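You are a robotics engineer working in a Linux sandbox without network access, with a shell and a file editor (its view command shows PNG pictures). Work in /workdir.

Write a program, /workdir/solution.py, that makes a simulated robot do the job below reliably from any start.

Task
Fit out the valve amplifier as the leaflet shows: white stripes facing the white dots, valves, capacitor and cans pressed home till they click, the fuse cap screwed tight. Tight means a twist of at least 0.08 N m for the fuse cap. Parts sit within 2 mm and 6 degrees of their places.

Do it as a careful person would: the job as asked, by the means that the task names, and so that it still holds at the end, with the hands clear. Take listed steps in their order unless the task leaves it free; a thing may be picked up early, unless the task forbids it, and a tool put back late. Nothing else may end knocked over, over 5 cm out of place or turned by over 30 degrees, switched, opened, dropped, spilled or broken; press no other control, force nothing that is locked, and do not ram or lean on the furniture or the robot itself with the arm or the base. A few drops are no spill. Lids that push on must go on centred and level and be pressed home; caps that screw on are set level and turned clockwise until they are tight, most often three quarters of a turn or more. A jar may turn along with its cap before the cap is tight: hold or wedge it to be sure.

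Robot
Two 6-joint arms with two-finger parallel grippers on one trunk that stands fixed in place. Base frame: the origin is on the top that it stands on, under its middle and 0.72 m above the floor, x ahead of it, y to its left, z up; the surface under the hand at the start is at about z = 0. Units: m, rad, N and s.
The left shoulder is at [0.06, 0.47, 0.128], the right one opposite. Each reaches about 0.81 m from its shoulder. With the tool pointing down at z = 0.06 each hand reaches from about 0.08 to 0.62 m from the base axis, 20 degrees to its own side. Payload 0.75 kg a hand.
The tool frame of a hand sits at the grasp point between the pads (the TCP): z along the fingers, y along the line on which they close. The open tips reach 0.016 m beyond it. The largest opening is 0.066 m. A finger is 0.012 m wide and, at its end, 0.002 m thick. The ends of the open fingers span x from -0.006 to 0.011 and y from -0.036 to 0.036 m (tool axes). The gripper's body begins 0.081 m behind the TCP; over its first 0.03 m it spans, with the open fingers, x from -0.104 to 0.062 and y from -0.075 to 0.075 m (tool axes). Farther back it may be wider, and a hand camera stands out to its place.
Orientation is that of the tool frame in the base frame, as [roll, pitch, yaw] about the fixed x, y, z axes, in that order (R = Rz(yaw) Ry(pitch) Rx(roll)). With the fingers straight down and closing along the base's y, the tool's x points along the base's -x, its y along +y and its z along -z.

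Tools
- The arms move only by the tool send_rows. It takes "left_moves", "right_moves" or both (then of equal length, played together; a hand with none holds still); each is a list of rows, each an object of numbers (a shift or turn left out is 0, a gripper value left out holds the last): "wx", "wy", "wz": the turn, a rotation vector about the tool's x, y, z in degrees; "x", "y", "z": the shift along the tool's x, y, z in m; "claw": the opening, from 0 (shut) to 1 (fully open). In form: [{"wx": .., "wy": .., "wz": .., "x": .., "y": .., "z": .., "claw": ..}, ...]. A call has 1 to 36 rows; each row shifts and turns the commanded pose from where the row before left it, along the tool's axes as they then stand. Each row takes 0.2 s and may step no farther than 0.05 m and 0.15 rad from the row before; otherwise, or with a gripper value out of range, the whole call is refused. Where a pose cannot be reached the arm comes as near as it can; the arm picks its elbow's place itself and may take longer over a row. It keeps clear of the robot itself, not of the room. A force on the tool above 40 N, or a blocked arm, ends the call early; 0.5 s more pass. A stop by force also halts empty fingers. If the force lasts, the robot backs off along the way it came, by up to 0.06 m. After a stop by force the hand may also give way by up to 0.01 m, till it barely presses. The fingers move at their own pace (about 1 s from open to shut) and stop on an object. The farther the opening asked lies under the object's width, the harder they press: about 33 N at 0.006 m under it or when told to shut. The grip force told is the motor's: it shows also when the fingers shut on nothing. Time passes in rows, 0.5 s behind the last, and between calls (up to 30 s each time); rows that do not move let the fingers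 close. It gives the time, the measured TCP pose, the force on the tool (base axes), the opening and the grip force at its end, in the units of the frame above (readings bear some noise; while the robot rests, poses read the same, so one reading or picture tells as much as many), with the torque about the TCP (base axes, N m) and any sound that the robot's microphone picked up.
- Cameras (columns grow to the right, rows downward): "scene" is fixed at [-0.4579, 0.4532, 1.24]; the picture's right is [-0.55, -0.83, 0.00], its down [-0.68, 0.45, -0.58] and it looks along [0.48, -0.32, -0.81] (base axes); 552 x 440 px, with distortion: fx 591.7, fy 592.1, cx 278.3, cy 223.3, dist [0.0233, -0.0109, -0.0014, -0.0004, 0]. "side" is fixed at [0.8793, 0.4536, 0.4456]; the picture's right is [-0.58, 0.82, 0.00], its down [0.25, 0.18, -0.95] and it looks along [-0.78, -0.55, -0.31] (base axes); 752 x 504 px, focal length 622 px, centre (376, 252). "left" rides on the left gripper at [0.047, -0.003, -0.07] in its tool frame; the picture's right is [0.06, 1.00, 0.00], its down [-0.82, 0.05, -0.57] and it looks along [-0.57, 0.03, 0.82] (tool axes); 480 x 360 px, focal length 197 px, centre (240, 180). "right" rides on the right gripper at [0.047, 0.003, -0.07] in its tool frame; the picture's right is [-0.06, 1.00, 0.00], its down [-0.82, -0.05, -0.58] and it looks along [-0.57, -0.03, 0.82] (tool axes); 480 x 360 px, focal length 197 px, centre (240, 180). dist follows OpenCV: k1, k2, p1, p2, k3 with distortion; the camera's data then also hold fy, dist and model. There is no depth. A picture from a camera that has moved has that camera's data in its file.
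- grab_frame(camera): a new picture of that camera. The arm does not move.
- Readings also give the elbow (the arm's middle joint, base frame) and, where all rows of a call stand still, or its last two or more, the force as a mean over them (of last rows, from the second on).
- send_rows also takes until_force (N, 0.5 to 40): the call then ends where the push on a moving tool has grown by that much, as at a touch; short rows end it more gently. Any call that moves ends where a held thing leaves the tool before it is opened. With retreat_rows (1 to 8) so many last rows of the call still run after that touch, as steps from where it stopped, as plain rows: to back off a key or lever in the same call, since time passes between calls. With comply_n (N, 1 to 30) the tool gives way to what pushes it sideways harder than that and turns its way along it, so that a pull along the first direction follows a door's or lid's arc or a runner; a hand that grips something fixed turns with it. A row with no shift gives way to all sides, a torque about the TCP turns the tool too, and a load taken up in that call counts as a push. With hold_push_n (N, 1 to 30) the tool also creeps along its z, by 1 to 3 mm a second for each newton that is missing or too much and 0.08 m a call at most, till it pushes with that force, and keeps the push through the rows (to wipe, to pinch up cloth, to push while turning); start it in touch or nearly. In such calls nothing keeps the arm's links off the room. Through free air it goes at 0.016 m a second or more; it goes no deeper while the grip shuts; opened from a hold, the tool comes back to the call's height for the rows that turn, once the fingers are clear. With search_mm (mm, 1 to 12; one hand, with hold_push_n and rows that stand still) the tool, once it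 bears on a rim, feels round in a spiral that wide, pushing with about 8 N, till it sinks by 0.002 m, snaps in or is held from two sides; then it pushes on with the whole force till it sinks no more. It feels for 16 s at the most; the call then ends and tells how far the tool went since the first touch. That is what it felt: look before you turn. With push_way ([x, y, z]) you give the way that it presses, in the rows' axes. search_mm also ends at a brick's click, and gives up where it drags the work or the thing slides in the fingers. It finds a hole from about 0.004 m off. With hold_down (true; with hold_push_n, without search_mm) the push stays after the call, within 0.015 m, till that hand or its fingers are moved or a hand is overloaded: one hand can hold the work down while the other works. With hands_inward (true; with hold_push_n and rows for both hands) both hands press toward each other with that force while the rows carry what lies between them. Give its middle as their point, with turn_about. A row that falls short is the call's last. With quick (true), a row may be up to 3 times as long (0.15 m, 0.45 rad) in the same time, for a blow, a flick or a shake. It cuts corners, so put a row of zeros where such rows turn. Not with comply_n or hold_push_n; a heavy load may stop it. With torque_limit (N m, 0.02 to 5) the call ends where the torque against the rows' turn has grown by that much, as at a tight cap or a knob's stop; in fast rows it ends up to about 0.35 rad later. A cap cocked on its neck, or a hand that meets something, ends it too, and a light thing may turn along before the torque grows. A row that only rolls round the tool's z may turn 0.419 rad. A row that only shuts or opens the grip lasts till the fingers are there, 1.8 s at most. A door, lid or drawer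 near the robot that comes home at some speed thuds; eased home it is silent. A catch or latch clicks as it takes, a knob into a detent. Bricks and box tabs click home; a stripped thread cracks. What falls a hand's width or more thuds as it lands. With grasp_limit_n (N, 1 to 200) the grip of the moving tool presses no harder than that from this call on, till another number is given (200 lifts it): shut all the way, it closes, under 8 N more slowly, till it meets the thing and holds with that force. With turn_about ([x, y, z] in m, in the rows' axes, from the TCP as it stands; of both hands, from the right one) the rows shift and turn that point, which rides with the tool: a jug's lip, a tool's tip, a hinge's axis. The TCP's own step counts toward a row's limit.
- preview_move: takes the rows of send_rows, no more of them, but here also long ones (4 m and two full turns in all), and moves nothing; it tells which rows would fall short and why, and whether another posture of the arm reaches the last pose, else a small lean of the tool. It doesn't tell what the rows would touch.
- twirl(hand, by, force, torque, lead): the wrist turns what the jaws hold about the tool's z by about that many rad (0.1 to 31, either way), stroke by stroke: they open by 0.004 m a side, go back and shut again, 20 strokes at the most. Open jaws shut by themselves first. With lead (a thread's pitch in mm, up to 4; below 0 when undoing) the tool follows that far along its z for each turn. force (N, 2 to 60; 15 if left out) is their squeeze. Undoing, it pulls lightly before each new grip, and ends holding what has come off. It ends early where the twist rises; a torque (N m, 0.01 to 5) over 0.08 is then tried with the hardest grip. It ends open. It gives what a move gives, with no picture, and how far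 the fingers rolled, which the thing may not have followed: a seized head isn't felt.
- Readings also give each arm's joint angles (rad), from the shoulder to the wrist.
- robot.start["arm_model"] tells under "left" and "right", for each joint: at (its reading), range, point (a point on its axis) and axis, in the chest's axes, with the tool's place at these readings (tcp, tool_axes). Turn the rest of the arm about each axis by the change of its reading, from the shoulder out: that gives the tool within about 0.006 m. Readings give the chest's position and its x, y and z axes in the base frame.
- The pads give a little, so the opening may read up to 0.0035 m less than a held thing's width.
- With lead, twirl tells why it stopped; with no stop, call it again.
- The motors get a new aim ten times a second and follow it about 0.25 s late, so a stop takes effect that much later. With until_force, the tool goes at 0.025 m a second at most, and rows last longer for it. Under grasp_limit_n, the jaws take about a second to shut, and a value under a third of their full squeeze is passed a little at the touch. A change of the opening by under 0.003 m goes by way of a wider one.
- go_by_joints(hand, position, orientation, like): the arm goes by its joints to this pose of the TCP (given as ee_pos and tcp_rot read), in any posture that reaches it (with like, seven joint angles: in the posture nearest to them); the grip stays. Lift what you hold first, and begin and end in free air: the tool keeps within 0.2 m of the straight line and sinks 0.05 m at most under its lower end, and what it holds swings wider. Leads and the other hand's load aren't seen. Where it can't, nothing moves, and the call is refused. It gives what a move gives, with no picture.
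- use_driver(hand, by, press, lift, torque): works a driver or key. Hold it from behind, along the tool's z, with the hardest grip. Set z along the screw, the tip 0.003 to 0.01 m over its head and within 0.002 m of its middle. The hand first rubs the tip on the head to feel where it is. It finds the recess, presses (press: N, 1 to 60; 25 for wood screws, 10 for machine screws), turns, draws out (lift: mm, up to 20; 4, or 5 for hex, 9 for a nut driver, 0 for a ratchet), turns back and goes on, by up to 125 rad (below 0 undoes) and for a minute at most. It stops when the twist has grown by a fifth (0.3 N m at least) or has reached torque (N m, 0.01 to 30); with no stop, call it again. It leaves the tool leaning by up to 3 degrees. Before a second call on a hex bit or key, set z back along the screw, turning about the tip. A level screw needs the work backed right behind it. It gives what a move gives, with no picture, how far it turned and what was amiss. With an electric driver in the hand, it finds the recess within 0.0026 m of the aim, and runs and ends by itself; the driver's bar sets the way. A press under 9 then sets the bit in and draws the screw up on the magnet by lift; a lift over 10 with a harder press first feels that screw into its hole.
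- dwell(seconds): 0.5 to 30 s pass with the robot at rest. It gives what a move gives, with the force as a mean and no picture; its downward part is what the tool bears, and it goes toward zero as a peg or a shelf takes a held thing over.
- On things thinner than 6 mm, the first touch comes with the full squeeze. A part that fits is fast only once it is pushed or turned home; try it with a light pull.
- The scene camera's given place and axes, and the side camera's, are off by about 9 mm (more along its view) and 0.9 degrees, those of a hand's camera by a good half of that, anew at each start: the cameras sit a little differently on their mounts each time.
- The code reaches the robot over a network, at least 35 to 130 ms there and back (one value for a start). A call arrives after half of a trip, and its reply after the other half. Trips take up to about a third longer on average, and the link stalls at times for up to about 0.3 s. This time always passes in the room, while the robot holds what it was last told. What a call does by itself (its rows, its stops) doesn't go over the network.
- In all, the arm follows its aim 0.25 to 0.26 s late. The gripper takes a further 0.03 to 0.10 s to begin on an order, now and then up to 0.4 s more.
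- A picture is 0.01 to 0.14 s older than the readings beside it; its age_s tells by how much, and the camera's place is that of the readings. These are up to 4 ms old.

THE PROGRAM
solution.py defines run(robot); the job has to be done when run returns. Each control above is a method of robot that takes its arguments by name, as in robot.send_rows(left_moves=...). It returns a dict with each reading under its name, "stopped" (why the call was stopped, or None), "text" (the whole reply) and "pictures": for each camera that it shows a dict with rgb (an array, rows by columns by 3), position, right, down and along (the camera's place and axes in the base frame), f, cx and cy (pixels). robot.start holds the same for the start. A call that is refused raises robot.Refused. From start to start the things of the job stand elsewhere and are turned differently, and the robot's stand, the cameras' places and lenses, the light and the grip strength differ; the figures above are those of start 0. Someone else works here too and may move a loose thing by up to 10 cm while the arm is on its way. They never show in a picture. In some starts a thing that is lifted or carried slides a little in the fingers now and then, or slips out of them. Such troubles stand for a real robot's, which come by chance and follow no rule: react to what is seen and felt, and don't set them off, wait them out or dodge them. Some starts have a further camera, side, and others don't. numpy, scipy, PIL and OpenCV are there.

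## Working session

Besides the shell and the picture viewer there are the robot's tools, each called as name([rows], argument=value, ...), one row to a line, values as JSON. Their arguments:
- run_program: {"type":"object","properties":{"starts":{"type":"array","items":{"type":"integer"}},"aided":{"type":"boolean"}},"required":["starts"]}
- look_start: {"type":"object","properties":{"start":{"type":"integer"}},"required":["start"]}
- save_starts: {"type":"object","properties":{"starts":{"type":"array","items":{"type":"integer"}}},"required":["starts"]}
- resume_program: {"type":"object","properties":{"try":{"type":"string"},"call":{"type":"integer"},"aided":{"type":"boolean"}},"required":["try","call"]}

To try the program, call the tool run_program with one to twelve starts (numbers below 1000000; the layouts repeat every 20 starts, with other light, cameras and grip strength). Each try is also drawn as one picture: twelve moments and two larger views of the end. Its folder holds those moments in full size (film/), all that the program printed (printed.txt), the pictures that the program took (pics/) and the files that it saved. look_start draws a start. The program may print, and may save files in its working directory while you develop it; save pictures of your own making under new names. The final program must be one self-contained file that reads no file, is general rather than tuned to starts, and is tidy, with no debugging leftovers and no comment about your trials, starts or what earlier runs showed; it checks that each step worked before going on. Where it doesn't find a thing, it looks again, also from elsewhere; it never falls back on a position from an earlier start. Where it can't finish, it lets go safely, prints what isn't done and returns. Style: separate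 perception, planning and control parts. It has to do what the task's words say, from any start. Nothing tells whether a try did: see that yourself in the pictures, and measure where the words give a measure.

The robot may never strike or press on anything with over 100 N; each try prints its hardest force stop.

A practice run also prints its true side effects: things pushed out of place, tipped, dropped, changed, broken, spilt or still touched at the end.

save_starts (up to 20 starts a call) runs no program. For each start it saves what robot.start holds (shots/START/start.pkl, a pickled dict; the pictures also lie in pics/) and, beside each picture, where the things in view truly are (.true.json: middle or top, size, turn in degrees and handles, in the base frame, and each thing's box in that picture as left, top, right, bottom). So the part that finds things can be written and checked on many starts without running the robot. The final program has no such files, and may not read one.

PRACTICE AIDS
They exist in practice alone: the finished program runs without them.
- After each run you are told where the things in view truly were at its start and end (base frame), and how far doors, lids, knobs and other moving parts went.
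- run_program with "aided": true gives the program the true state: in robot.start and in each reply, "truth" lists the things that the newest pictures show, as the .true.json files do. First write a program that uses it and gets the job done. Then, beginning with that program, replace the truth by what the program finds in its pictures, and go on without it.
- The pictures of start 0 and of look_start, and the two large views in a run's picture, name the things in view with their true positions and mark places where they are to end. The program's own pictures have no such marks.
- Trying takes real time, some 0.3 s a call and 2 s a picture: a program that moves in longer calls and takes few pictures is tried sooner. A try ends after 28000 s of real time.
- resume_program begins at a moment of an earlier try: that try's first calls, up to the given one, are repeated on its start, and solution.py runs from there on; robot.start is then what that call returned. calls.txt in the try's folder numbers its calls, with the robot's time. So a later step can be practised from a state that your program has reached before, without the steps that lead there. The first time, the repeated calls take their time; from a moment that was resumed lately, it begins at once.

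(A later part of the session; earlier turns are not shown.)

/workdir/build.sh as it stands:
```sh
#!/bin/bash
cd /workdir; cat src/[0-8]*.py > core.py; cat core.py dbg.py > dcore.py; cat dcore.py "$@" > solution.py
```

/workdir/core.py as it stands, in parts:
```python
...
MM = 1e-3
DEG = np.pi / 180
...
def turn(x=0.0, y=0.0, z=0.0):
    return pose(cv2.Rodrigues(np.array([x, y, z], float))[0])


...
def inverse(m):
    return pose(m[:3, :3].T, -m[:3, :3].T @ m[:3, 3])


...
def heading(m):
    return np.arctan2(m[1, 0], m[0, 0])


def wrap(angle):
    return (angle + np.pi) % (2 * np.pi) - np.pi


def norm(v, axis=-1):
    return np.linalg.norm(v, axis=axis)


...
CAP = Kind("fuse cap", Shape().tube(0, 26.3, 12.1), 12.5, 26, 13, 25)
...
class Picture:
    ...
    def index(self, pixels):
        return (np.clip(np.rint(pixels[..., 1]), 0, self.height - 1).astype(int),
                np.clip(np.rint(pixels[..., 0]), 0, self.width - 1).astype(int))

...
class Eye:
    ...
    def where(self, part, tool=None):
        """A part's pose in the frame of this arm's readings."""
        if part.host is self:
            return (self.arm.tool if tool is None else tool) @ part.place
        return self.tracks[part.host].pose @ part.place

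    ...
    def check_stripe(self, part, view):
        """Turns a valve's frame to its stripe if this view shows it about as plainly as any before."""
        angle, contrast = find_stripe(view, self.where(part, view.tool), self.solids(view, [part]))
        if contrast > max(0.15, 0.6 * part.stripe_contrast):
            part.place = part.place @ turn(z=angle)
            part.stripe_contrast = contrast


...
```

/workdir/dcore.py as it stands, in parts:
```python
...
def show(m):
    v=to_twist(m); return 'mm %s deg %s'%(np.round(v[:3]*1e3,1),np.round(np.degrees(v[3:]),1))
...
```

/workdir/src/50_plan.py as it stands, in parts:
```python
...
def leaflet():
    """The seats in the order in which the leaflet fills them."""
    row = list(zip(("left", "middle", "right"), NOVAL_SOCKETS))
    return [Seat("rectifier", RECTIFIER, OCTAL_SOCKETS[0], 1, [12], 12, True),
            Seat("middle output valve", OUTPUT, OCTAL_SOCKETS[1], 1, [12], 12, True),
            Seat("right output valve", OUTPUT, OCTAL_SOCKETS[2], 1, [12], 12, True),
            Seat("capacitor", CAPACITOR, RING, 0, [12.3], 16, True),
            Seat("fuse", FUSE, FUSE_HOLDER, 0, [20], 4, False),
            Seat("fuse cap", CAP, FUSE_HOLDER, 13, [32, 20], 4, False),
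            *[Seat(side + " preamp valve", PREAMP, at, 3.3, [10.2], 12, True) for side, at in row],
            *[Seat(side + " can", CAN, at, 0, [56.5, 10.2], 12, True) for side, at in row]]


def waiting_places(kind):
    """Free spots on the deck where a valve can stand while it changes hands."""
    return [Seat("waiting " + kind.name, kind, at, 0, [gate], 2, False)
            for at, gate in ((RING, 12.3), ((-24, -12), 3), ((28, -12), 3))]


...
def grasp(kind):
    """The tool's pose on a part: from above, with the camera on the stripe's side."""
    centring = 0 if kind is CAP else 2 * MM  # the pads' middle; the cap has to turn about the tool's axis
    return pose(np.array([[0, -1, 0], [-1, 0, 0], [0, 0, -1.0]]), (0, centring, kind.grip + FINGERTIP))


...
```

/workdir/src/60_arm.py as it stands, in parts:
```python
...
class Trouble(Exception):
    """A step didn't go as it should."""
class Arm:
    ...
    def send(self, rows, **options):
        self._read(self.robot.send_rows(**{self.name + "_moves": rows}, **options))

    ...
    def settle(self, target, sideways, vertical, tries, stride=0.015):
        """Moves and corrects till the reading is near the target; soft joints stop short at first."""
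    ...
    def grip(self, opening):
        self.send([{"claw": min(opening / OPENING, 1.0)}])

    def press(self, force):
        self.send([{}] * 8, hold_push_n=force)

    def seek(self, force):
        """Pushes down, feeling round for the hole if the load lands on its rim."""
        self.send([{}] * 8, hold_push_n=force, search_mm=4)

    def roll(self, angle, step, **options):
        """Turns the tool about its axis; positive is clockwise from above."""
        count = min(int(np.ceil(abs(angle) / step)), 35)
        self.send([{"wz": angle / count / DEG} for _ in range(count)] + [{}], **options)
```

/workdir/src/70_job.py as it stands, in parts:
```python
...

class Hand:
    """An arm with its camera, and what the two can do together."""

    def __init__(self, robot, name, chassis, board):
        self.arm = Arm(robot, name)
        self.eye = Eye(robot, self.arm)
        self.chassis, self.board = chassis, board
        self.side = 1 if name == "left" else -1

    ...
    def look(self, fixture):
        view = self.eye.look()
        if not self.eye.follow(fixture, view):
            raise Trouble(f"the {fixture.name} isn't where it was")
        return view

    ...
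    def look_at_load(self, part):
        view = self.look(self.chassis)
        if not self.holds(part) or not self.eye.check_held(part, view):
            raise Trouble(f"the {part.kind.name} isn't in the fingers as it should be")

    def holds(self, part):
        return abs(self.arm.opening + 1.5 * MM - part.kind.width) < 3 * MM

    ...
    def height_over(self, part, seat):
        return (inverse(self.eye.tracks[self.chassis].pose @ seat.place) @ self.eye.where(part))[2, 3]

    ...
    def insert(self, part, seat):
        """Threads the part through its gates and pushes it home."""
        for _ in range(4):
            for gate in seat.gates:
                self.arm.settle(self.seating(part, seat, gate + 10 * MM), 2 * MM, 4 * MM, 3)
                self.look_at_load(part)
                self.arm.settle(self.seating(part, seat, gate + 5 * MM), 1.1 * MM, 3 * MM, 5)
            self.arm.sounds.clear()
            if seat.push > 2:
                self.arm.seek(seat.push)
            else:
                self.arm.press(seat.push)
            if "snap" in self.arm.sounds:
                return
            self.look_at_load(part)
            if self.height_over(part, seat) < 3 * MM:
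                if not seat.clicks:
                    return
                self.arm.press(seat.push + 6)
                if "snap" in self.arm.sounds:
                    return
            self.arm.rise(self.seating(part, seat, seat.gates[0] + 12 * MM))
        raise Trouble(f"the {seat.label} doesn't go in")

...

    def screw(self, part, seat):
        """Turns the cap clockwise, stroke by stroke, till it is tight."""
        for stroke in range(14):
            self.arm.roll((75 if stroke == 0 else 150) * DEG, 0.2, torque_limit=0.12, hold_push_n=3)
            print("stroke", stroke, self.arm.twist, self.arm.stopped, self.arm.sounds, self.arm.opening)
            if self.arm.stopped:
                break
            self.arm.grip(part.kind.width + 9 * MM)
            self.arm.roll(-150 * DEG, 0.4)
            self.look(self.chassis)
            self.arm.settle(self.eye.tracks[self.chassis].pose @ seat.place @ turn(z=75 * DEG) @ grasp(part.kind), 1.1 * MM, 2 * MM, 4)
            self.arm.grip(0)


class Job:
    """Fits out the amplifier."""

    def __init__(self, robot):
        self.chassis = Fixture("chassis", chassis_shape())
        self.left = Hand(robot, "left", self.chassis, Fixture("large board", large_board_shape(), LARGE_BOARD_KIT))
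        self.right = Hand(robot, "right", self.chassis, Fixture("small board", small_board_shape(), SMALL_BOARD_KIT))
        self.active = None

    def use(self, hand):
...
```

```bash
cd /workdir && cat runs/011_start0/printed.txt | cut -c1-250 | sed -n 1,110p
```

```text
calib 0.90 mm [-0.1  1.9 -5.8] deg [-0.1 -0.  -0.2]
  [3] t15 chassis 0.82/888 mm [0.3 2.4 0.1] deg [ 1.8 -1.   1.5]
  [3] t15 chassis 0.51/834 mm [-0.5  3.2  1.6] deg [ 2.  -1.   1.6]
  [3] t15 chassis 0.49/902 mm [ 1.3  1.7 -1.4] deg [ 2.  -1.1 -1.4]
  [4] t22 large board 0.75/639 mm [ 1.6  1.2 -2.2] deg [ 1.6 -0.4  0.3]
  [4] t22 large board 0.30/670 mm [ 1.5 -0.4 -1.9] deg [-0.1  2.2 -1.5]
  [4] t22 large board 0.34/444 mm [ 0.4 -3.6 -0.4] deg [-1.3 -0.3  0.1]
      stripe 134.2 (0.07)
      stripe -111.7 (0.07)
      stripe -165.2 (0.03)
== t22 left take_hold fuse
  [5] t31 large board 0.72/403 mm [ 4.7 -8.3  4.6] deg [-0.7 -1.1 -0.4]
      fuse stands 0.70/28 mm [ 0.  -0.8 -0. ] deg [0. 0. 0.]
  [6] t34 large board 0.73/358 mm [-0.6 -0.9  0.1] deg [ 0.1 -0.   0. ]
      fuse stands 0.60/28 mm [-0.1  0.2 -0. ] deg [-0. -0.  0.]
== t40 left carry fuse
  [7] t43 chassis 0.75/598 mm [ 1.4 -3.8  6.3] deg [-0.6 -0.6 -0.7]
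      fuse held 0.85/8 mm [ 0.   0.8 -0. ] deg [ 1.1  0.  -0. ]
== t43 left insert fuse
  [8] t46 chassis 0.69/488 mm [-0.2  0.1 -0.3] deg [-0.  -0.1 -0. ]
      fuse held 0.99/8 mm [-0.1 -0.1 -0.1] deg [ 0.1  0.1 -0. ]
      foot mm [-125.3  -38.4   81.7] deg [-0.   0.1 -0.5]
      foot mm [-127.5  -38.9   56.1] deg [-0.8 -0.9 -2.2]
  [9] t69 chassis 0.65/285 mm [-1.5 -1.  -0.2] deg [ 0.   0.  -0.2]
      fuse held 0.99/1 mm [ 0.  -0.1 -0.1] deg [ 0.  0. -0.]
== t69 left release fuse
  [10] t73 chassis 0.64/408 mm [0.8 1.1 0.4] deg [ 0.2 -0.1  0.2]
      fuse stands 0.75/25 mm [ 0.7 -0.6  0. ] deg [0. 0. 0.]
== t73 left take_hold fuse cap
  [11] t78 large board 0.73/373 mm [-2.1  2.1  2.5] deg [ 0.1  0.1 -0.7]
      fuse cap stands 0.61/55 mm [-0.1  0.3 -0. ] deg [-0. -0. -0.]
  [12] t81 large board 0.71/326 mm [-0.4 -1.  -0.4] deg [-0.1  0.1 -0. ]
      fuse cap stands 0.52/55 mm [ 0.3  0.1 -0. ] deg [-0.  0. -0.]
== t87 left carry fuse cap
  [13] t90 chassis 0.73/493 mm [1.  0.  0.2] deg [-0. -0.  0.]
      fuse cap held 0.81/29 mm [-0.3  0.2 -2.5] deg [-1.4  0.1  0. ]
== t90 left insert fuse cap
  [14] t93 chassis 0.68/407 mm [ 0.1 -0.2  0. ] deg [ 0.1 -0.1 -0.1]
      fuse cap held 0.87/29 mm [ 0.   0.3 -0.8] deg [-0.5 -0.   0. ]
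  [15] t97 chassis 0.67/322 mm [ 0.1 -0.3  0.2] deg [ 0.1 -0.1 -0.1]
      fuse cap held 0.93/29 mm [-0.   0.2 -0.4] deg [0. 0. 0.]
      foot mm [-125.8  -39.1   81.6] deg [-0.1  0.1  0.3]
      foot mm [-126.3  -36.9   66.5] deg [ 0.4 -0.5  1.3]
  [16] t117 chassis 0.62/244 mm [ 0.1 -0.7 -0.3] deg [-0.1 -0.1 -0.1]
      fuse cap held 0.93/29 mm [-0.1 -0.3  0.2] deg [-2.3  0.1  0. ]
== t117 left screw fuse cap
start t 117 w 23.3 j7 69 F [7.0, -8.2, 8.0] T [0.29, 0.08, 0.02] g 33.0 [([0.169, 0.128, 0.083], -97.0, 0, [0.07, 0.096])] mm [-0.1  1.5  0.5] deg [ 2.3 -0.   1.4]
stroke 0 limit 0.12 t 121 w 23.9 j7 -5 F [6.2, -8.1, 9.9] T [0.11, 0.4, 0.04] g 33.3 [([0.169, 0.128, 0.083], -171.0, 0, [0.07, 0.096])] mm [0.6 0.7 0.1] deg [  2.4   1.2 -73. ]
 back t 125 w 34.1 j7 142 F [2.9, -2.6, 0.5] T [-0.21, -0.14, -0.02] g 2.1 [([0.169, 0.129, 0.083], -89.0, 0, [0.07, 0.096])] mm [-1.1 -4.6 -5.6] deg [ 1.9 -1.  73.7]
  [17] t125 chassis 0.62/193 mm [ 0.  -0.7  1. ] deg [-0.9 -0.   0.4]
 gripped t 130 w 23.1 j7 140 F [-1.0, 2.5, -0.1] T [0.13, 0.09, -0.01] g 32.9 [([0.169, 0.128, 0.083], -85.0, 0, [0.07, 0.096])] mm [ 0.7  0.4 -1.4] deg [ 0.   0.2 75.3]
stroke 1 limit 0.12 t 134 w 23.1 j7 -9 F [-2.8, 6.6, 7.2] T [0.37, -0.06, 0.03] g 33.4 [([0.169, 0.128, 0.083], 127.0, 0, [0.07, 0.096])] mm [-2.4  0.1 -2. ] deg [ -0.6   0.3 -74.1]
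 back t 137 w 34.2 j7 139 F [-1.6, 4.7, -0.3] T [-0.2, -0.01, -0.03] g 0.1 [([0.169, 0.128, 0.083], 126.0, 0, [0.07, 0.096])] mm [ 1.7  0.5 -2.2] deg [-0.2 -0.2 74.4]
  [18] t137 chassis 0.64/177 mm [-0.8  0.3 -0.3] deg [-0.   0.2  0.1]
 gripped t 142 w 23.4 j7 140 F [0.5, 1.1, 0.2] T [-0.03, -0.01, -0.02] g 32.9 [([0.169, 0.128, 0.083], 126.0, 0, [0.07, 0.096])] mm [-0.7  0.1 -0.5] deg [ 0.2  0.4 75. ]
stroke 2 limit 0.12 t 145 w 23.4 j7 -9 F [-1.1, 3.7, 14.1] T [0.39, -0.02, 0.01] g 33.5 [([0.169, 0.128, 0.082], -23.0, 0, [0.069, 0.095])] mm [-0.4  0.4 -1.4] deg [ -0.1   0.1 -74.3]
 back t 149 w 34.2 j7 140 F [-0.6, -0.4, 1.7] T [0.08, 0.05, 0.0] g 0.0 [([0.169, 0.128, 0.082], -23.0, 0, [0.069, 0.095])] mm [ 1.7  0.2 -5. ] deg [-0.1 -0.2 74.7]
  [19] t149 chassis 0.64/171 mm [-0.1  0.1 -0.2] deg [-0.   0.   0.1]
 gripped t 155 w 23.7 j7 140 F [0.6, -1.8, -1.7] T [0.12, 0.03, 0.0] g 33.2 [([0.169, 0.128, 0.082], -22.0, 0, [0.069, 0.095])] mm [-0.   0.2  0.2] deg [ 0.1  0.  75.1]
stroke 3 limit 0.12 t 158 w 23.7 j7 -9 F [-0.2, 3.9, 7.6] T [0.39, 0.16, 0.03] g 32.8 [([0.169, 0.128, 0.082], -172.0, 0, [0.069, 0.095])] mm [-0.4  0.4 -0.1] deg [  0.3  -0.1 -74.3]
 back t 162 w 33.7 j7 140 F [0.9, -2.9, 0.6] T [0.17, 0.03, -0.03] g 0.0 [([0.169, 0.128, 0.082], -172.0, 0, [0.069, 0.095])] mm [ 3.6  1.4 -0.4] deg [-0.4 -1.4 74.6]
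  [20] t162 chassis 0.66/199 mm [-0.1  0.1 -0.1] deg [ 0.   0.1 -0. ]
 gripped t 167 w 23.5 j7 140 F [-1.9, 6.3, 0.2] T [-0.19, -0.05, -0.03] g 32.8 [([0.169, 0.128, 0.082], -171.0, 0, [0.069, 0.095])] mm [ 0.2 -0.2 -0.6] deg [-0.1  0.  75. ]
stroke 4 limit 0.12 t 170 w 23.5 j7 -10 F [-1.1, 5.8, 6.5] T [0.23, -0.14, 0.02] g 33.4 [([0.169, 0.128, 0.082], 39.0, 0, [0.069, 0.095])] mm [-1.   0.1 -1.4] deg [ -0.3   0.1 -74.7]
 back t 174 w 34.3 j7 140 F [-1.0, 3.7, 0.4] T [-0.06, 0.02, 0.0] g 0.1 [([0.169, 0.128, 0.082], 39.0, 0, [0.069, 0.095])] mm [ 1.7  0.2 -3.5] deg [-0.1 -0.1 75.3]
  [21] t174 chassis 0.67/169 mm [ 0.  -0.1 -0. ] deg [-0.  0. -0.]
 gripped t 179 w 23.3 j7 140 F [1.2, -4.3, -0.6] T [0.18, 0.09, 0.0] g 33.4 [([0.169, 0.128, 0.082], 39.0, 0, [0.069, 0.095])] mm [ 0.   0.2 -0.8] deg [ 0.  -0.1 74.9]
stroke 5 limit 0.12 t 183 w 23.3 j7 -10 F [-0.8, 4.0, 12.3] T [0.36, 0.09, 0.03] g 33.3 [([0.169, 0.128, 0.081], -110.0, 0, [0.068, 0.094])] mm [-0.6  0.3 -1.6] deg [  0.1  -0.  -74.7]
 back t 186 w 34.4 j7 140 F [0.5, -3.6, 1.5] T [0.18, 0.03, -0.01] g 0.0 [([0.169, 0.128, 0.081], -110.0, 0, [0.068, 0.094])] mm [ 2.6  1.7 -3.1] deg [-0.1 -1.1 74.9]
  [22] t186 chassis 0.67/184 mm [ 0.2 -0.2  0.3] deg [-0. -0. -0.]
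 gripped t 190 w 23.5 j7 140 F [-1.5, 4.2, -0.5] T [-0.19, 0.1, -0.03] g 33.5 [([0.169, 0.128, 0.081], -110.0, 0, [0.068, 0.094])] mm [-0.6  0.2  0.4] deg [ 0.1  0.2 75.3]
stroke 6 limit 0.12 t 194 w 23.5 j7 -9 F [-0.5, 4.6, -0.7] T [0.12, -0.18, 0.05] g 32.9 [([0.169, 0.128, 0.081], 101.0, 0, [0.068, 0.094])] mm [-0.5  0.4 -0.1] deg [  0.    0.1 -74.3]
 back t 197 w 33.5 j7 139 F [-1.7, 4.6, -1.3] T [-0.22, -0.12, -0.05] g 0.0 [([0.169, 0.128, 0.081], 101.0, 0, [0.068, 0.094])] mm [0.5 0.7 0.1] deg [-0.1 -0.1 74.1]
  [23] t197 chassis 0.66/181 mm [-0.3  0.1 -0. ] deg [ 0. -0.  0.]
 gripped t 200 w 23.3 j7 139 F [-2.9, 6.3, -0.1] T [-0.28, -0.12, -0.05] g 33.1 [([0.169, 0.128, 0.081], 102.0, 0, [0.068, 0.094])] mm [0.9 0.  0.3] deg [-0.1  0.1 74.4]
stroke 7 limit 0.12 t 204 w 23.3 j7 -10 F [-3.0, 8.7, 11.6] T [0.4, -0.02, 0.02] g 33.0 [([0.169, 0.128, 0.08], -48.0, 0, [0.067, 0.093])] mm [-1.5 -0.1 -0.5] deg [ -0.4   0.3 -75.3]
 back t 207 w 34.4 j7 140 F [-0.9, 1.4, 0.7] T [0.01, 0.02, 0.0] g 0.1 [([0.169, 0.128, 0.08], -48.0, 0, [0.067, 0.093])] mm [ 2.2  1.1 -2.9] deg [-0.1 -0.3 75. ]
  [24] t207 chassis 0.65/181 mm [-0.1 -0.1 -0.4] deg [ 0.   0.1 -0. ]
 gripped t 213 w 23.1 j7 140 F [0.6, -2.0, 0.1] T [0.18, -0.15, 0.03] g 33.4 [([0.169, 0.128, 0.08], -48.0, 0, [0.067, 0.093])] mm [-1.1  0.5 -0.3] deg [ 0.1  0.2 74.8]
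   ! t215 left stopped in row 6 (left hand): the torque grew by the amount asked; the commanded pose is now the measured one heard: None F [-0.8, 2.1, -0.1] w 23.0 
stroke 8 limit 0.12 t 215 w 23.0 j7 89 F [-0.8, 2.1, -0.1] T [-0.45, -0.07, -0.1] g 33.0 [([0.169, 0.128, 0.08], -92.0, 0, [0.067, 0.093])] mm [ 0.3 -0.3 -0.4] deg [-0.3 -0.3 23.8]
 rest t 217 w 23.0 j7 89 F [-0.6, 0.0, 1.0] T [-0.15, 0.03, -0.06] g 33.1 [([0.169, 0.128, 0.08], -92.0, 0, [0.067, 0.093])] mm [ 0.3 -0.3 -0.4] deg [-0.1 -0.3 24.1]
 back t 219 w 34.3 j7 140 F [0.7, -3.6, 1.7] T [0.19, 0.04, -0.02] g 0.0 [([0.169, 0.128, 0.08], -92.0, 0, [0.067, 0.093])] mm [ 0.1  0.6 -0.4] deg [-0.1 -0.3 74.5]
  [25] t219 chassis 0.69/178 mm [0.  0.2 0.3] deg [ 0.  -0.1 -0. ]
 gripped t 221 w 23.3 j7 140 F [-0.4, 0.6, 0.2] T [-0.18, -0.12, -0.06] g 33.1 [([0.169, 0.128, 0.08], -92.0, 0, [0.067, 0.093])] mm [ 0.1  0.1 -0.6] deg [-0.1 -0.3 74.8]
   ! t222 left stopped in row 3 (left hand): the torque grew by the amount asked; the commanded pose is now the measured one heard: None F [-0.3, 2.0, 0.9] w 23.3 
stroke 9 limit 0.18 t 222 w 23.3 j7 123 F [-0.3, 2.0, 0.9] T [-0.35, -0.07, -0.11] g 33.4 [([0.169, 0.128, 0.08], -92.0, 0, [0.067, 0.093])] mm [ 1.1 -0.6 -0.8] deg [-0.1 -0.4 58.5]
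 rest t 224 w 23.3 j7 124 F [-0.1, 1.6, 0.2] T [-0.34, -0.08, -0.11] g 33.1 [([0.169, 0.128, 0.08], -92.0, 0, [0.067, 0.093])] mm [ 1.1 -0.6 -0.8] deg [-0.2 -0.3 58.6]
 back t 226 w 34.5 j7 140 F [0.1, -0.2, -0.1] T [0.1, 0.11, 0.03] g 0.0 [([0.169, 0.128, 0.08], -92.0, 0, [0.067, 0.093])] mm [ 0.5 -0.8 -0.6] deg [-0.1 -0.2 74.6]
  [26] t226 chassis 0.69/179 mm [ 0.2 -0.2  0.2] deg [-0. -0.  0.]
 gripped t 229 w 23.3 j7 140 F [0.5, 0.0, 0.2] T [0.02, 0.09, -0.02] g 33.5 [([0.169, 0.128, 0.08], -92.0, 0, [0.067, 0.093])] mm [ 0.2 -0.  -0.8] deg [ 0.  -0.2 74.9]
   ! t230 left stopped in row 3 (left hand): the torque grew by the amount asked; the commanded pose is now the measured one heard: None F [-1.1, 0.7, -0.8] w 23.3 
stroke 10 limit 0.27 t 230 w 23.3 j7 118 F [-1.1, 0.7, -0.8] T [-0.27, -0.19, -0.17] g 33.1 [([0.169, 0.128, 0.08], -95.0, 0, [0.067, 0.093])] mm [ 1.3 -0.9 -0.8] deg [-0.4 -0.4 53.5]
 rest t 232 w 23.3 j7 118 F [-0.5, 2.0, 0.1] T [-0.29, -0.16, -0.09] g 32.9 [([0.169, 0.128, 0.08], -95.0, 0, [0.067, 0.093])] mm [ 1.3 -0.9 -0.8] deg [-0.4 -0.4 53.7]
 back t 234 w 34.0 j7 140 F [0.6, -1.6, 1.0] T [0.13, -0.02, -0.01] g 0.0 [([0.169, 0.128, 0.08], -95.0, 0, [0.067, 0.093])] mm [ 0.7 -1.  -0.8] deg [-0.3 -0.1 75.1]
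  [27] t234 chassis 0.69/179 mm [-0.1  0.1 -0.3] deg [-0.1  0.1  0.1]
 gripped t 236 w 23.2 j7 140 F [0.0, 0.0, 0.1] T [0.03, 0.19, 0.0] g 32.6 [([0.169, 0.128, 0.08], -95.0, 0, [0.067, 0.093])] mm [ 0.7 -0.1 -0.7] deg [-0.2 -0.3 75.5]
   ! t240 left stopped in row 10 (left hand): the held thing left the tool; the commanded pose is now the measured one heard: None F [-0.3, 2.5, -0.6] w 0.1 
stroke 11 limit 0.41 t 240 w 0.1 j7 49 F [-0.3, 2.5, -0.6] T [-0.1, -0.01, 0.04] g 23.1 [([0.169, 0.128, 0.08], -80.0, 0, [0.067, 0.093])] mm [ -4.1 -17.6   0.9] deg [ -2.   1. -17.]
 rest t 242 w 0.1 j7 49 F [-0.3, 2.1, -0.9] T [-0.08, 0.01, -0.01] g 24.1 [([0.169, 0.128, 0.08], -80.0, 0, [0.067, 0.093])] mm [ -4.1 -17.6   1. ] deg [ -2.   1. -17.]
 back t 245 w 35.0 j7 139 F [-2.3, -10.3, -5.3] T [-0.24, 0.0, -0.38] g 3.4 [([0.169, 0.128, 0.08], -80.0, 0, [0.067, 0.093])] mm [  8.4 -25.4   2.4] deg [-2.   0.4 71.4]
  [28] t245 chassis 0.62/235 mm [ 0.1 -0.5  0.1] deg [ 0.  -0.2  0. ]
 gripped t 252 w 23.4 j7 140 F [-2.6, 0.9, 5.4] T [0.22, 0.12, -0.05] g 33.0 [([0.173, 0.131, 0.08], -5.0, 0, [0.067, 0.094])] mm [-1.5  3.6 -2.7] deg [ 0.7 -0.2 75.2]
stroke 12 limit 0.61 t 257 w 23.1 j7 -9 F [-0.8, -3.8, 6.6] T [0.24, 0.06, 0.14] g 32.8 [([0.173, 0.131, 0.08], -97.0, 0, [0.067, 0.093])] mm [ 1.8  5.4 -3.9] deg [  1.2  -0.3 -73.4]
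 back t 260 w 34.1 j7 138 F [-2.0, 3.9, 0.0] T [-0.05, -0.07, -0.05] g 0.1 [([0.173, 0.131, 0.08], -97.0, 0, [0.067, 0.093])] mm [-4.   9.6 -8.2] deg [ 0.9 -0.3 74.1]
  [29] t260 chassis 0.58/185 mm [-2.2  1.8 -0.1] deg [ 0.   0.1 -0.9]
 gripped t 265 w 23.2 j7 138 F [0.5, -1.2, -4.5] T [-0.21, -0.02, 0.0] g 32.9 [([0.173, 0.131, 0.08], -97.0, 0, [0.067, 0.093])] mm [-0.1  0.2 -0.1] deg [-0.  0. 75.]
   ! t270 left stopped in row 12 (left hand): the held thing left the tool; the commanded pose is now the measured one heard: None F [-1.0, 2.1, -0.2] w 0.0 
stroke 13 limit 0.61 t 270 w 0.0 j7 34 F [-1.0, 2.1, -0.2] T [-0.07, -0.01, -0.02] g 25.8 [([0.173, 0.13, 0.08], -89.0, 0, [0.067, 0.093])] mm [ -8.9 -15.8   1.2] deg [ -2.2   1.5 -29.9]
 rest t 271 w 0.0 j7 34 F [-1.7, 3.6, -0.7] T [-0.09, -0.01, -0.01] g 25.5 [([0.173, 0.13, 0.08], -89.0, 0, [0.067, 0.093])] mm [ -8.9 -15.8   1.3] deg [ -2.2   1.5 -29.9]
```

```bash
cd /workdir && python3 - <<'E'
import re
s=open('src/60_arm.py').read()
s=s.replace('''    def press(self, force):
        self.send([{}] * 8, hold_push_n=force)
''','''    def press(self, force):
        """Pushes down till the tool sinks no more."""
        for _ in range(6):
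            height = self.tool[2, 3]
            self.send([{}] * 8, hold_push_n=force)
            if height - self.tool[2, 3] < 1 * MM or "snap" in self.sounds:
                return
''')
open('src/60_arm.py','w').write(s)
s=open('src/50_plan.py').read()
s=s.replace('[20], 4, False','[20], 5, False').replace('[32, 20], 4, False','[32, 20], 5, False').replace('[gate], 2, False','[gate], 5, False')
open('src/50_plan.py','w').write(s)
s=open('src/70_job.py').read()
s=s.replace('''            if seat.push > 2:
                self.arm.seek(seat.push)
            else:
                self.arm.press(seat.push)
''','''            if not seat.clicks:
                self.arm.press(seat.push)
            if self.height_over(part, seat) > 3 * MM:
                self.arm.seek(seat.push)
''')
a=s.index('    def screw('); b=s.index('class Job')
s=s[:a]+'''    def screw(self, part, seat):
        """Turns the cap clockwise, stroke by stroke, till a second stroke in a row finds it tight."""
        tight = False
        for _ in range(16):
            stroke = self.yaw_over(seat) + STROKE
            self.arm.roll(stroke, 0.1 if tight else 0.2, torque_limit=0.17 if tight else 0.12, hold_push_n=3)
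            if not self.holds(part):
                raise Trouble("the fingers slid off the fuse cap")
            if tight and self.arm.stopped:
                return
            tight = bool(self.arm.stopped)
            self.arm.grip(part.kind.width + 12 * MM)
            self.arm.roll(self.yaw_over(seat) - STROKE, 0.4)
            self.look(self.chassis)
            self.arm.settle(self.eye.tracks[self.chassis].pose @ seat.place @ turn(z=STROKE) @ grasp(CAP), 1.2 * MM, 3 * MM, 4)
            self.arm.grip(0)
        raise Trouble("the fuse cap doesn't get tight")

    def yaw_over(self, seat):
        return heading(inverse(self.eye.tracks[self.chassis].pose) @ self.arm.tool @ inverse(grasp(seat.kind)))


'''+s[b:]
s=s.replace('class Hand:','STROKE = 75 * DEG  # how far the hand turns to either side when it screws\n\n\nclass Hand:')
s=s.replace('''            raise Trouble(f"the {part.kind.name} isn't in the fingers as it should be")
''','''            raise Trouble(f"the {part.kind.name} isn't in the fingers as it should be")
        if part.kind.striped:
            self.eye.check_stripe(part, view)
''')
open('src/70_job.py','w').write(s)
E
cat > instr.py <<'E'
LOG=[]; STATE={'t':0,'things':[]}; OUT=[]
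def log(*a): OUT.append(' '.join(str(x) for x in a))
def note_truth(truth):
    known=STATE['things']
    for name in set(t['name'] for t in truth):
        new=[t for t in truth if t['name']==name]; old=[t for t in known if t['name']==name]
        if STATE.get('first',True): known+=new; continue
        pairs=sorted([(np.linalg.norm(np.array(a['centre'])-b['centre']),i,j) for i,a in enumerate(new) for j,b in enumerate(old)])
        ui,uj=set(),set()
        for d,i,j in pairs:
            if i in ui or j in uj: continue
            ui.add(i); uj.add(j); a,b=new[i],old[j]
            if d>0.0025 or abs(a['tilt']-b['tilt'])>1 or abs(wrap((a['yaw']-b['yaw'])*DEG))>2.5*DEG:
                log('        T',name,a['centre'],'yaw',a['yaw'],'tilt',a['tilt'],'(%.0f mm)'%(d*1e3)); b.update(a)
        known+=[a for i,a in enumerate(new) if i not in ui]
    STATE['first']=False
def instrument(robot):
    if robot.start.get('truth'): note_truth(robot.start['truth'])
    def wrap_(cls,name,after):
        f=getattr(cls,name)
        def g(self,*a,**k):
            out=f(self,*a,**k); after(self,out,*a,**k); return out
        setattr(cls,name,g)
    def before(cls,name,fn):
        if not hasattr(cls,name): return
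        f=getattr(cls,name)
        def g(self,*a,**k):
            fn(self,*a,**k); return f(self,*a,**k)
        setattr(cls,name,g)
    def read(self,out,reply):
        self.reply=reply; STATE['t']=reply['clock']; STATE['n']=STATE.get('n',0)+1
        if reply['stopped'] or reply.get('heard'): log('   ! t%.0f'%reply['clock'],self.name,(reply['stopped'] or '').replace('; the commanded pose is now the measured one','')[:150],'heard:',reply.get('heard'),'F',reply[self.name+'_wrist_force'],'Tz',reply[self.name+'_torque'][2],'w %.1f'%(self.opening*1e3),'p',reply[self.name+'_ee_pos'])
    wrap_(Arm,'_read',read)
    grab=robot.grab_frame
    def grab2(camera):
        r=grab(camera=camera)
        if r.get('truth'): note_truth(r['truth'])
        STATE['truth']=r.get('truth'); return r
    robot.grab_frame=grab2
    def grabbed(self,out): STATE['d']=out; STATE['k']=len(LOG); LOG.append(dict(h=self.arm.name,d=dict(out,rgb=cv2.imencode('.png',out['rgb'])[1]),r={k:v for k,v in self.arm.reply.items() if k not in('pictures','text')},mount=self.mount,tag=STATE.get('tag'),kind=None,truth=STATE['truth']))
    wrap_(Eye,'grab',grabbed)
    wrap_(Eye,'calibrate',lambda s,o,*a: log('calib %.2f'%o,show(inverse(s.given_mount)@s.mount)))
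    def ff(s,f,F,v,g,c):
        log('  [%d] t%.0f %s %.2f/%d %s'%(STATE['k'],STATE['t'],F.name,f.support,f.count,show(inverse(g)@f.pose)))
        if f.support>LOG[-1].get('support',0): LOG[-1].update(track=f.pose,F=F.name,parts=[(p.kind.name,p.place) for p in F.parts],support=f.support)
    wrap_(Eye,'_fit_fixture',ff)
    def fp(s,f,p,v,g,c):
        log('      %s %s %.2f/%d %s'%(p.kind.name,'held' if p.host is s else 'stands',f.support,f.count,show(inverse(g)@f.pose))); LOG[-1].update(kind=p.kind.name,part=f.pose,held=p.host is s,psupport=f.support)
    wrap_(Eye,'_fit_part',fp)
    fs=globals()['find_stripe']
    def fs2(*a):
        o=fs(*a); log('      stripe %.1f (%.2f)'%(o[0]/DEG,o[1])); return o
    globals()['find_stripe']=fs2
    for n in ('take_hold','carry','insert','screw','release'):
        before(Hand,n,lambda s,p,*a,n=n,**k: (STATE.update(tag=n),log('== t%.0f'%STATE['t'],s.arm.name,n,a[0].label if a and hasattr(a[0],'label') else p.kind.name)))
    def sk(tag):
        def f(s,*a):
            for hand in STATE['hands']:
                if hand.arm is s and hand.eye.parts and hand.chassis in hand.eye.tracks: log('      foot',tag,'t%.0f'%STATE['t'],show(inverse(hand.eye.tracks[hand.chassis].pose)@hand.eye.where(hand.eye.parts[0])))
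        return f
    before(Arm,'seek',sk('>seek')); wrap_(Arm,'seek',sk('seek>')); before(Arm,'press',sk('>press')); wrap_(Arm,'press',sk('press>'))
    wrap_(Job,'__init__',lambda s,o,*a: STATE.update(hands=(s.left,s.right)))
    init=Trouble.__init__
    def ti(self,*a): init(self,*a); log('TROUBLE t%.0f'%STATE['t'],a[0]); print('trouble t%.0f:'%STATE['t'],a[0][:100])
    Trouble.__init__=ti
def dump(robot):
    pickle.dump((robot.start,LOG),open('log.pkl','wb')); open('log.txt','w').write('\n'.join(OUT)+'\n')
E
cat > tail.py <<'E'
def run(robot):
    instrument(robot)
    try: Job(robot).run(); print('FINISHED')
    except Trouble as e: pass
    finally:
        robot.grab_frame(camera='scene'); dump(robot)
E
./build.sh instr.py tail.py && python3 -c "import solution"
```

```text
(no output)
```

run_program(starts=[2,3,4], aided=true)

```text
start 2: the program ran to its end; ended at 250 s after 139 calls; force stops 0; side effects: va out0 is still touched; picture: runs/012_start2/film.png
truly, at the start (base frame, m): amplifier chassis middle [0.242, -0.094, 0.058], turned -96.0 degrees; ceramic fuse middle [0.183, 0.137, 0.025], turned -90.0 degrees; rectifier valve middle [0.32, 0.216, 0.059], turned -50.0 degrees; output valve middle [0.319, 0.136, 0.056], turned -145.0 degrees; output valve middle [0.252, 0.216, 0.056], turned -65.0 degrees; smoothing capacitor middle [0.251, 0.136, 0.038], turned -90.0 degrees; fuse cap middle [0.184, 0.217, 0.022], turned -90.0 degrees; preamp valve middle [0.196, -0.343, 0.037], turned -86.0 degrees; preamp valve middle [0.261, -0.338, 0.037], turned -86.0 degrees; preamp valve middle [0.327, -0.333, 0.037], turned -86.0 degrees; screening can middle [0.201, -0.411, 0.041], turned -86.0 degrees; screening can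 middle [0.266, -0.406, 0.041], turned -86.0 degrees; screening can middle [0.332, -0.401, 0.041], turned -86.0 degrees; amplifier leaflet middle [0.509, -0.442, 0.133], turned -85.0 degrees; small valve board middle [0.264, -0.372, 0.009], turned -86.0 degrees; tall diffuser block middle [0.316, 0.536, -0.123], turned -86.0 degrees
truly, at the end (base frame, m): amplifier chassis middle [0.242, -0.094, 0.058], turned -96.0 degrees; ceramic fuse middle [0.183, 0.137, 0.025], turned -90.0 degrees; rectifier valve middle [0.287, -0.042, 0.106], turned -95.0 degrees; output valve middle [0.283, -0.1, 0.104], turned -67.0 degrees; output valve middle [0.252, 0.216, 0.056], turned -65.0 degrees; smoothing capacitor middle [0.251, 0.136, 0.038], turned -90.0 degrees; fuse cap middle [0.184, 0.217, 0.022], turned -90.0 degrees; preamp valve middle [0.196, -0.343, 0.037], turned -86.0 degrees; preamp valve middle [0.261, -0.338, 0.037], turned -86.0 degrees; preamp valve middle [0.327, -0.333, 0.037], turned -86.0 degrees; screening can middle [0.201, -0.411, 0.041], turned -86.0 degrees; screening can middle [0.266, -0.406, 0.041], turned -86.0 degrees; screening can middle [0.332, -0.401, 0.041], turned -86.0 degrees; large valve board middle [0.251, 0.176, 0.012], turned -90.0 degrees; small valve board middle [0.264, -0.372, 0.009], turned -86.0 degrees; tall diffuser block middle [0.316, 0.536, -0.123], turned -86.0 degrees
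trouble t249: the output valve isn't in the fingers as it should be

start 3: the program ran to its end; ended at 639 s after 381 calls; force stops 0; side effects: none; picture: runs/012_start3/film.png
truly, at the start (base frame, m): amplifier chassis middle [0.172, -0.006, 0.058], turned -81.0 degrees; ceramic fuse middle [0.177, 0.256, 0.025], turned -94.0 degrees; rectifier valve middle [0.319, 0.325, 0.059], turned -54.0 degrees; output valve middle [0.313, 0.245, 0.056], turned -149.0 degrees; output valve middle [0.251, 0.33, 0.056], turned -69.0 degrees; smoothing capacitor middle [0.245, 0.25, 0.038], turned -94.0 degrees; fuse cap middle [0.183, 0.335, 0.022], turned -94.0 degrees; preamp valve middle [0.194, -0.236, 0.037], turned -90.0 degrees; preamp valve middle [0.26, -0.236, 0.037], turned -90.0 degrees; preamp valve middle [0.326, -0.236, 0.037], turned -90.0 degrees; screening can middle [0.194, -0.304, 0.041], turned -90.0 degrees; screening can middle [0.26, -0.304, 0.041], turned -90.0 degrees; screening can middle [0.326, -0.304, 0.041], turned -90.0 degrees; small valve board middle [0.26, -0.27, 0.009], turned -90.0 degrees; large valve board middle [0.248, 0.29, 0.012], turned -94.0 degrees; head cover middle [0.515, -0.04, -0.118], turned -90.0 degrees
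truly, at the end (base frame, m): amplifier chassis middle [0.172, -0.006, 0.058], turned -81.0 degrees; ceramic fuse middle [0.115, 0.113, 0.072], turned -81.0 degrees; rectifier valve middle [0.203, 0.056, 0.106], turned -81.0 degrees; output valve middle [0.212, 0.0, 0.103], turned -81.0 degrees; output valve middle [0.22, -0.055, 0.103], turned -81.0 degrees; smoothing capacitor middle [0.125, 0.052, 0.085], turned -87.0 degrees; fuse cap middle [0.115, 0.113, 0.08], turned -77.0 degrees; preamp valve middle [0.135, -0.012, 0.086], turned -81.0 degrees; preamp valve middle [0.143, -0.067, 0.086], turned -81.0 degrees; preamp valve middle [0.152, -0.122, 0.086], turned -80.0 degrees; screening can middle [0.135, -0.012, 0.088], turned -82.0 degrees; screening can middle [0.143, -0.067, 0.088], turned -81.0 degrees; screening can middle [0.152, -0.122, 0.088], turned -81.0 degrees; large valve board middle [0.247, 0.292, 0.012], turned -95.0 degrees; small valve board middle [0.258, -0.273, 0.009], turned -89.0 degrees; amplifier leaflet middle [0.504, -0.467, 0.133], turned -94.0 degrees
FINISHED

start 4: the program ran to its end; ended at 745 s after 433 calls; force stops 0; side effects: none; picture: runs/012_start4/film.png
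truly, at the start (base frame, m): amplifier chassis middle [0.241, -0.053, 0.058], turned -101.0 degrees; ceramic fuse middle [0.246, 0.207, 0.025], turned -95.0 degrees; rectifier valve middle [0.388, 0.274, 0.059], turned -55.0 degrees; output valve middle [0.381, 0.194, 0.056], turned -150.0 degrees; output valve middle [0.321, 0.28, 0.056], turned -70.0 degrees; smoothing capacitor middle [0.313, 0.201, 0.038], turned -95.0 degrees; fuse cap middle [0.253, 0.286, 0.022], turned -95.0 degrees; preamp valve middle [0.252, -0.284, 0.037], turned -91.0 degrees; preamp valve middle [0.318, -0.285, 0.037], turned -91.0 degrees; preamp valve middle [0.384, -0.286, 0.037], turned -91.0 degrees; screening can middle [0.251, -0.352, 0.041], turned -91.0 degrees; screening can middle [0.317, -0.353, 0.041], turned -91.0 degrees; screening can middle [0.383, -0.354, 0.041], turned -91.0 degrees; small valve board middle [0.318, -0.319, 0.009], turned -91.0 degrees; large valve board middle [0.317, 0.24, 0.012], turned -95.0 degrees; amplifier leaflet middle [0.569, -0.421, 0.133], turned -95.0 degrees
truly, at the end (base frame, m): amplifier chassis middle [0.241, -0.053, 0.058], turned -101.0 degrees; ceramic fuse middle [0.228, 0.078, 0.072], turned -101.0 degrees; rectifier valve middle [0.291, -0.006, 0.106], turned -102.0 degrees; output valve middle [0.28, -0.061, 0.103], turned -100.0 degrees; output valve middle [0.269, -0.116, 0.103], turned -101.0 degrees; smoothing capacitor middle [0.216, 0.017, 0.085], turned -101.0 degrees; fuse cap middle [0.228, 0.078, 0.08], turned -100.0 degrees; preamp valve middle [0.203, -0.046, 0.086], turned -102.0 degrees; preamp valve middle [0.182, -0.156, 0.086], turned -83.0 degrees; screening can middle [0.203, -0.046, 0.088],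 turned -101.0 degrees; screening can middle [0.193, -0.101, 0.088], turned -101.0 degrees; screening can middle [0.182, -0.156, 0.088], turned -101.0 degrees; small valve board middle [0.317, -0.32, 0.009], turned -90.0 degrees; large valve board middle [0.315, 0.242, 0.012], turned -95.0 degrees; amplifier leaflet middle [0.569, -0.421, 0.133], turned -95.0 degrees
FINISHED
```

```bash
cd /workdir; ls runs/012_start2; grep -n "" runs/012_start2/log.txt | sed -n '/take_hold output/,$p' | cut -c1-200 | tail -75
```

```text
calls.txt
film
film.png
log.pkl
log.txt
pics
printed.txt
solution.py
71:== t138 left take_hold output valve
72:  [21] t141 large board 0.75/377 mm [ 0.3  0.2 -1.4] deg [-0.3  0.4 -0.3]
73:      output valve stands 0.71/71 mm [ 0.1  0.4 -0. ] deg [-0.  0. -0.]
74:      stripe -54.0 (0.05)
75:  [22] t145 large board 0.81/409 mm [-0.1  1.  -1. ] deg [ 0.5 -0.1 -0.1]
76:      output valve stands 0.72/69 mm [ 0.2 -0.1  0. ] deg [-0.  0. -0.]
77:      stripe -56.0 (0.24)
78:  [23] t149 large board 0.82/287 mm [-0.6 -0.2  0.7] deg [-0.3  0.   0. ]
79:      output valve stands 0.72/67 mm [0.  0.4 0. ] deg [-0.  0.  0.]
80:      stripe 0.2 (0.34)
81:== t154 left carry waiting output valve
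82:        T output valve [0.209, -0.029, 0.135] yaw -96.0 tilt 1 (213 mm)
83:  [24] t158 chassis 0.74/524 mm [-0.1  0.3  0.1] deg [ 0.  -0.1  0.1]
84:      output valve held 0.89/57 mm [-0.7 -1.  -0. ] deg [-1.   0.5 -0. ]
85:      stripe 0.6 (0.28)
86:== t158 left insert waiting output valve
87:        T output valve [0.211, -0.027, 0.124] yaw -96.0 tilt 1 (11 mm)
88:  [25] t161 chassis 0.73/518 mm [-0.2  0.2 -0.1] deg [-0.   0.1  0.1]
89:      output valve held 0.89/58 mm [ 0.  -0.1  0. ] deg [-0.  0. -0.]
90:      stripe -0.1 (0.30)
91:      foot >press t167 mm [-62.  -37.1  78.8] deg [ 0.3 -0.8  0.2]
92:      foot press> t174 mm [-57.  -35.5  56.4] deg [ 0.8 -1.9  0.2]
93:        T output valve [0.211, -0.032, 0.102] yaw -96.0 tilt 2 (23 mm)
94:  [26] t174 chassis 0.69/491 mm [-0.4 -0.3 -0.2] deg [-0.   0.1 -0. ]
95:      output valve held 0.80/57 mm [-0.2 -0.2  0.3] deg [-0.2  0.1 -0. ]
96:      stripe 0.3 (0.33)
97:== t174 left release waiting output valve
98:        T output valve [0.212, -0.031, 0.102] yaw -95.0 tilt 4 (1 mm)
99:  [27] t179 chassis 0.67/721 mm [ 0.4 -0.1  0.1] deg [ 0.   0.  -0.1]
100:      output valve stands 0.58/65 mm [ 2.5 -6.  -0. ] deg [ 0.  0. -0.]
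101:      stripe -35.1 (0.31)
102:== t185 right take_hold output valve
103:  [28] t188 chassis 0.70/683 mm [ 2.7 -0.9 -4.7] deg [-0.2 -1.  -0.4]
104:      output valve stands 0.60/57 mm [-4.8 -1.6  0. ] deg [ 0. -0. -0.]
105:      stripe 2.5 (0.02)
106:  [29] t192 chassis 0.62/595 mm [0.4 3.3 0.3] deg [ 0.2  0.1 -0.4]
107:      output valve stands 0.49/72 mm [-3.3 -1.4 -0. ] deg [-0. -0.  0.]
108:      stripe 7.5 (0.24)
109:== t201 right carry middle output valve
110:        T output valve [0.294, -0.1, 0.138] yaw -71.0 tilt 3 (113 mm)
111:  [30] t205 chassis 0.65/367 mm [-4.5 -1.2  5.4] deg [0.4 1.  0.2]
112:      output valve held 0.38/51 mm [-0.4  8.5 -0.1] deg [6.1 0.3 0. ]
113:      output valve held 0.43/50 mm [-0.2 19.5  0.7] deg [6.  0.1 0. ]
114:      stripe 31.5 (0.05)
115:== t205 right insert middle output valve
116:        T output valve [0.277, -0.098, 0.125] yaw -70.0 tilt 6 (21 mm)
117:  [31] t208 chassis 0.74/581 mm [0.1 1.3 0.2] deg [ 0.1  0.1 -0.2]
118:      output valve held 0.66/50 mm [ 0.7 -0.2  0. ] deg [-1.1 -0.7  0.1]
119:      stripe -34.0 (0.06)
120:      foot >seek t214 mm [ 0.3 38.7 73.1] deg [ 0.1 -0.1  0. ]
121:   ! t225 right stopped in row 8 (right hand): it sank and bears again, or is held from two sides heard: None F [0.0, -0.2, 1.3] Tz 0.01 w 25.6 p [0.2732, -0.1023, 0.136]
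122:      foot seek> t225 mm [-1.  49.  57.7] deg [1.3 3.2 0.2]
123:        T output valve [0.283, -0.1, 0.103] yaw -69.0 tilt 4 (23 mm)
124:  [32] t225 chassis 0.70/408 mm [0.4 1.6 0.1] deg [ 0.1  0.  -0.2]
125:      output valve held 0.63/47 mm [-0.7  1.2  0. ] deg [ 0.9  0.7 -0.1]
126:      output valve held 0.63/47 mm [-0.7  1.3 -0.2] deg [ 0.8  0.7 -0.1]
127:      stripe -35.1 (0.06)
128:      foot >press t225 mm [-2.2 48.8 57.3] deg [2.  3.9 0.3]
129:      foot press> t231 mm [-4.5 48.5 56.4] deg [ 2.6  4.9 -0. ]
130:        T output valve [0.278, -0.098, 0.124] yaw -69.0 tilt 4 (22 mm)
131:  [33] t235 chassis 0.72/573 mm [-0.6 -1.5 -0.1] deg [-0.1  0.   0.2]
132:      output valve held 0.66/47 mm [0.1 0.8 0.6] deg [ 0.7 -0.2  0. ]
133:      stripe 29.7 (0.12)
134:      foot >seek t238 mm [ 0.9 39.5 74.1] deg [-0.4  0.1 -0.3]
135:   ! t249 right stopped in row 8 (right hand): it sank and bears again, or is held from two sides heard: None F [-0.9, -0.8, 1.5] Tz 0.01 w 25.1 p [0.2723, -0.1022, 0.1363]
136:      foot seek> t249 mm [-0.8 47.5 57.8] deg [0.8 3.2 0.2]
137:        T output valve [0.283, -0.1, 0.103] yaw -67.0 tilt 4 (22 mm)
138:  [34] t249 chassis 0.72/428 mm [0.1 1.7 0.5] deg [ 0.2 -0.  -0.2]
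139:TROUBLE t249 the output valve isn't in the fingers as it should be
```

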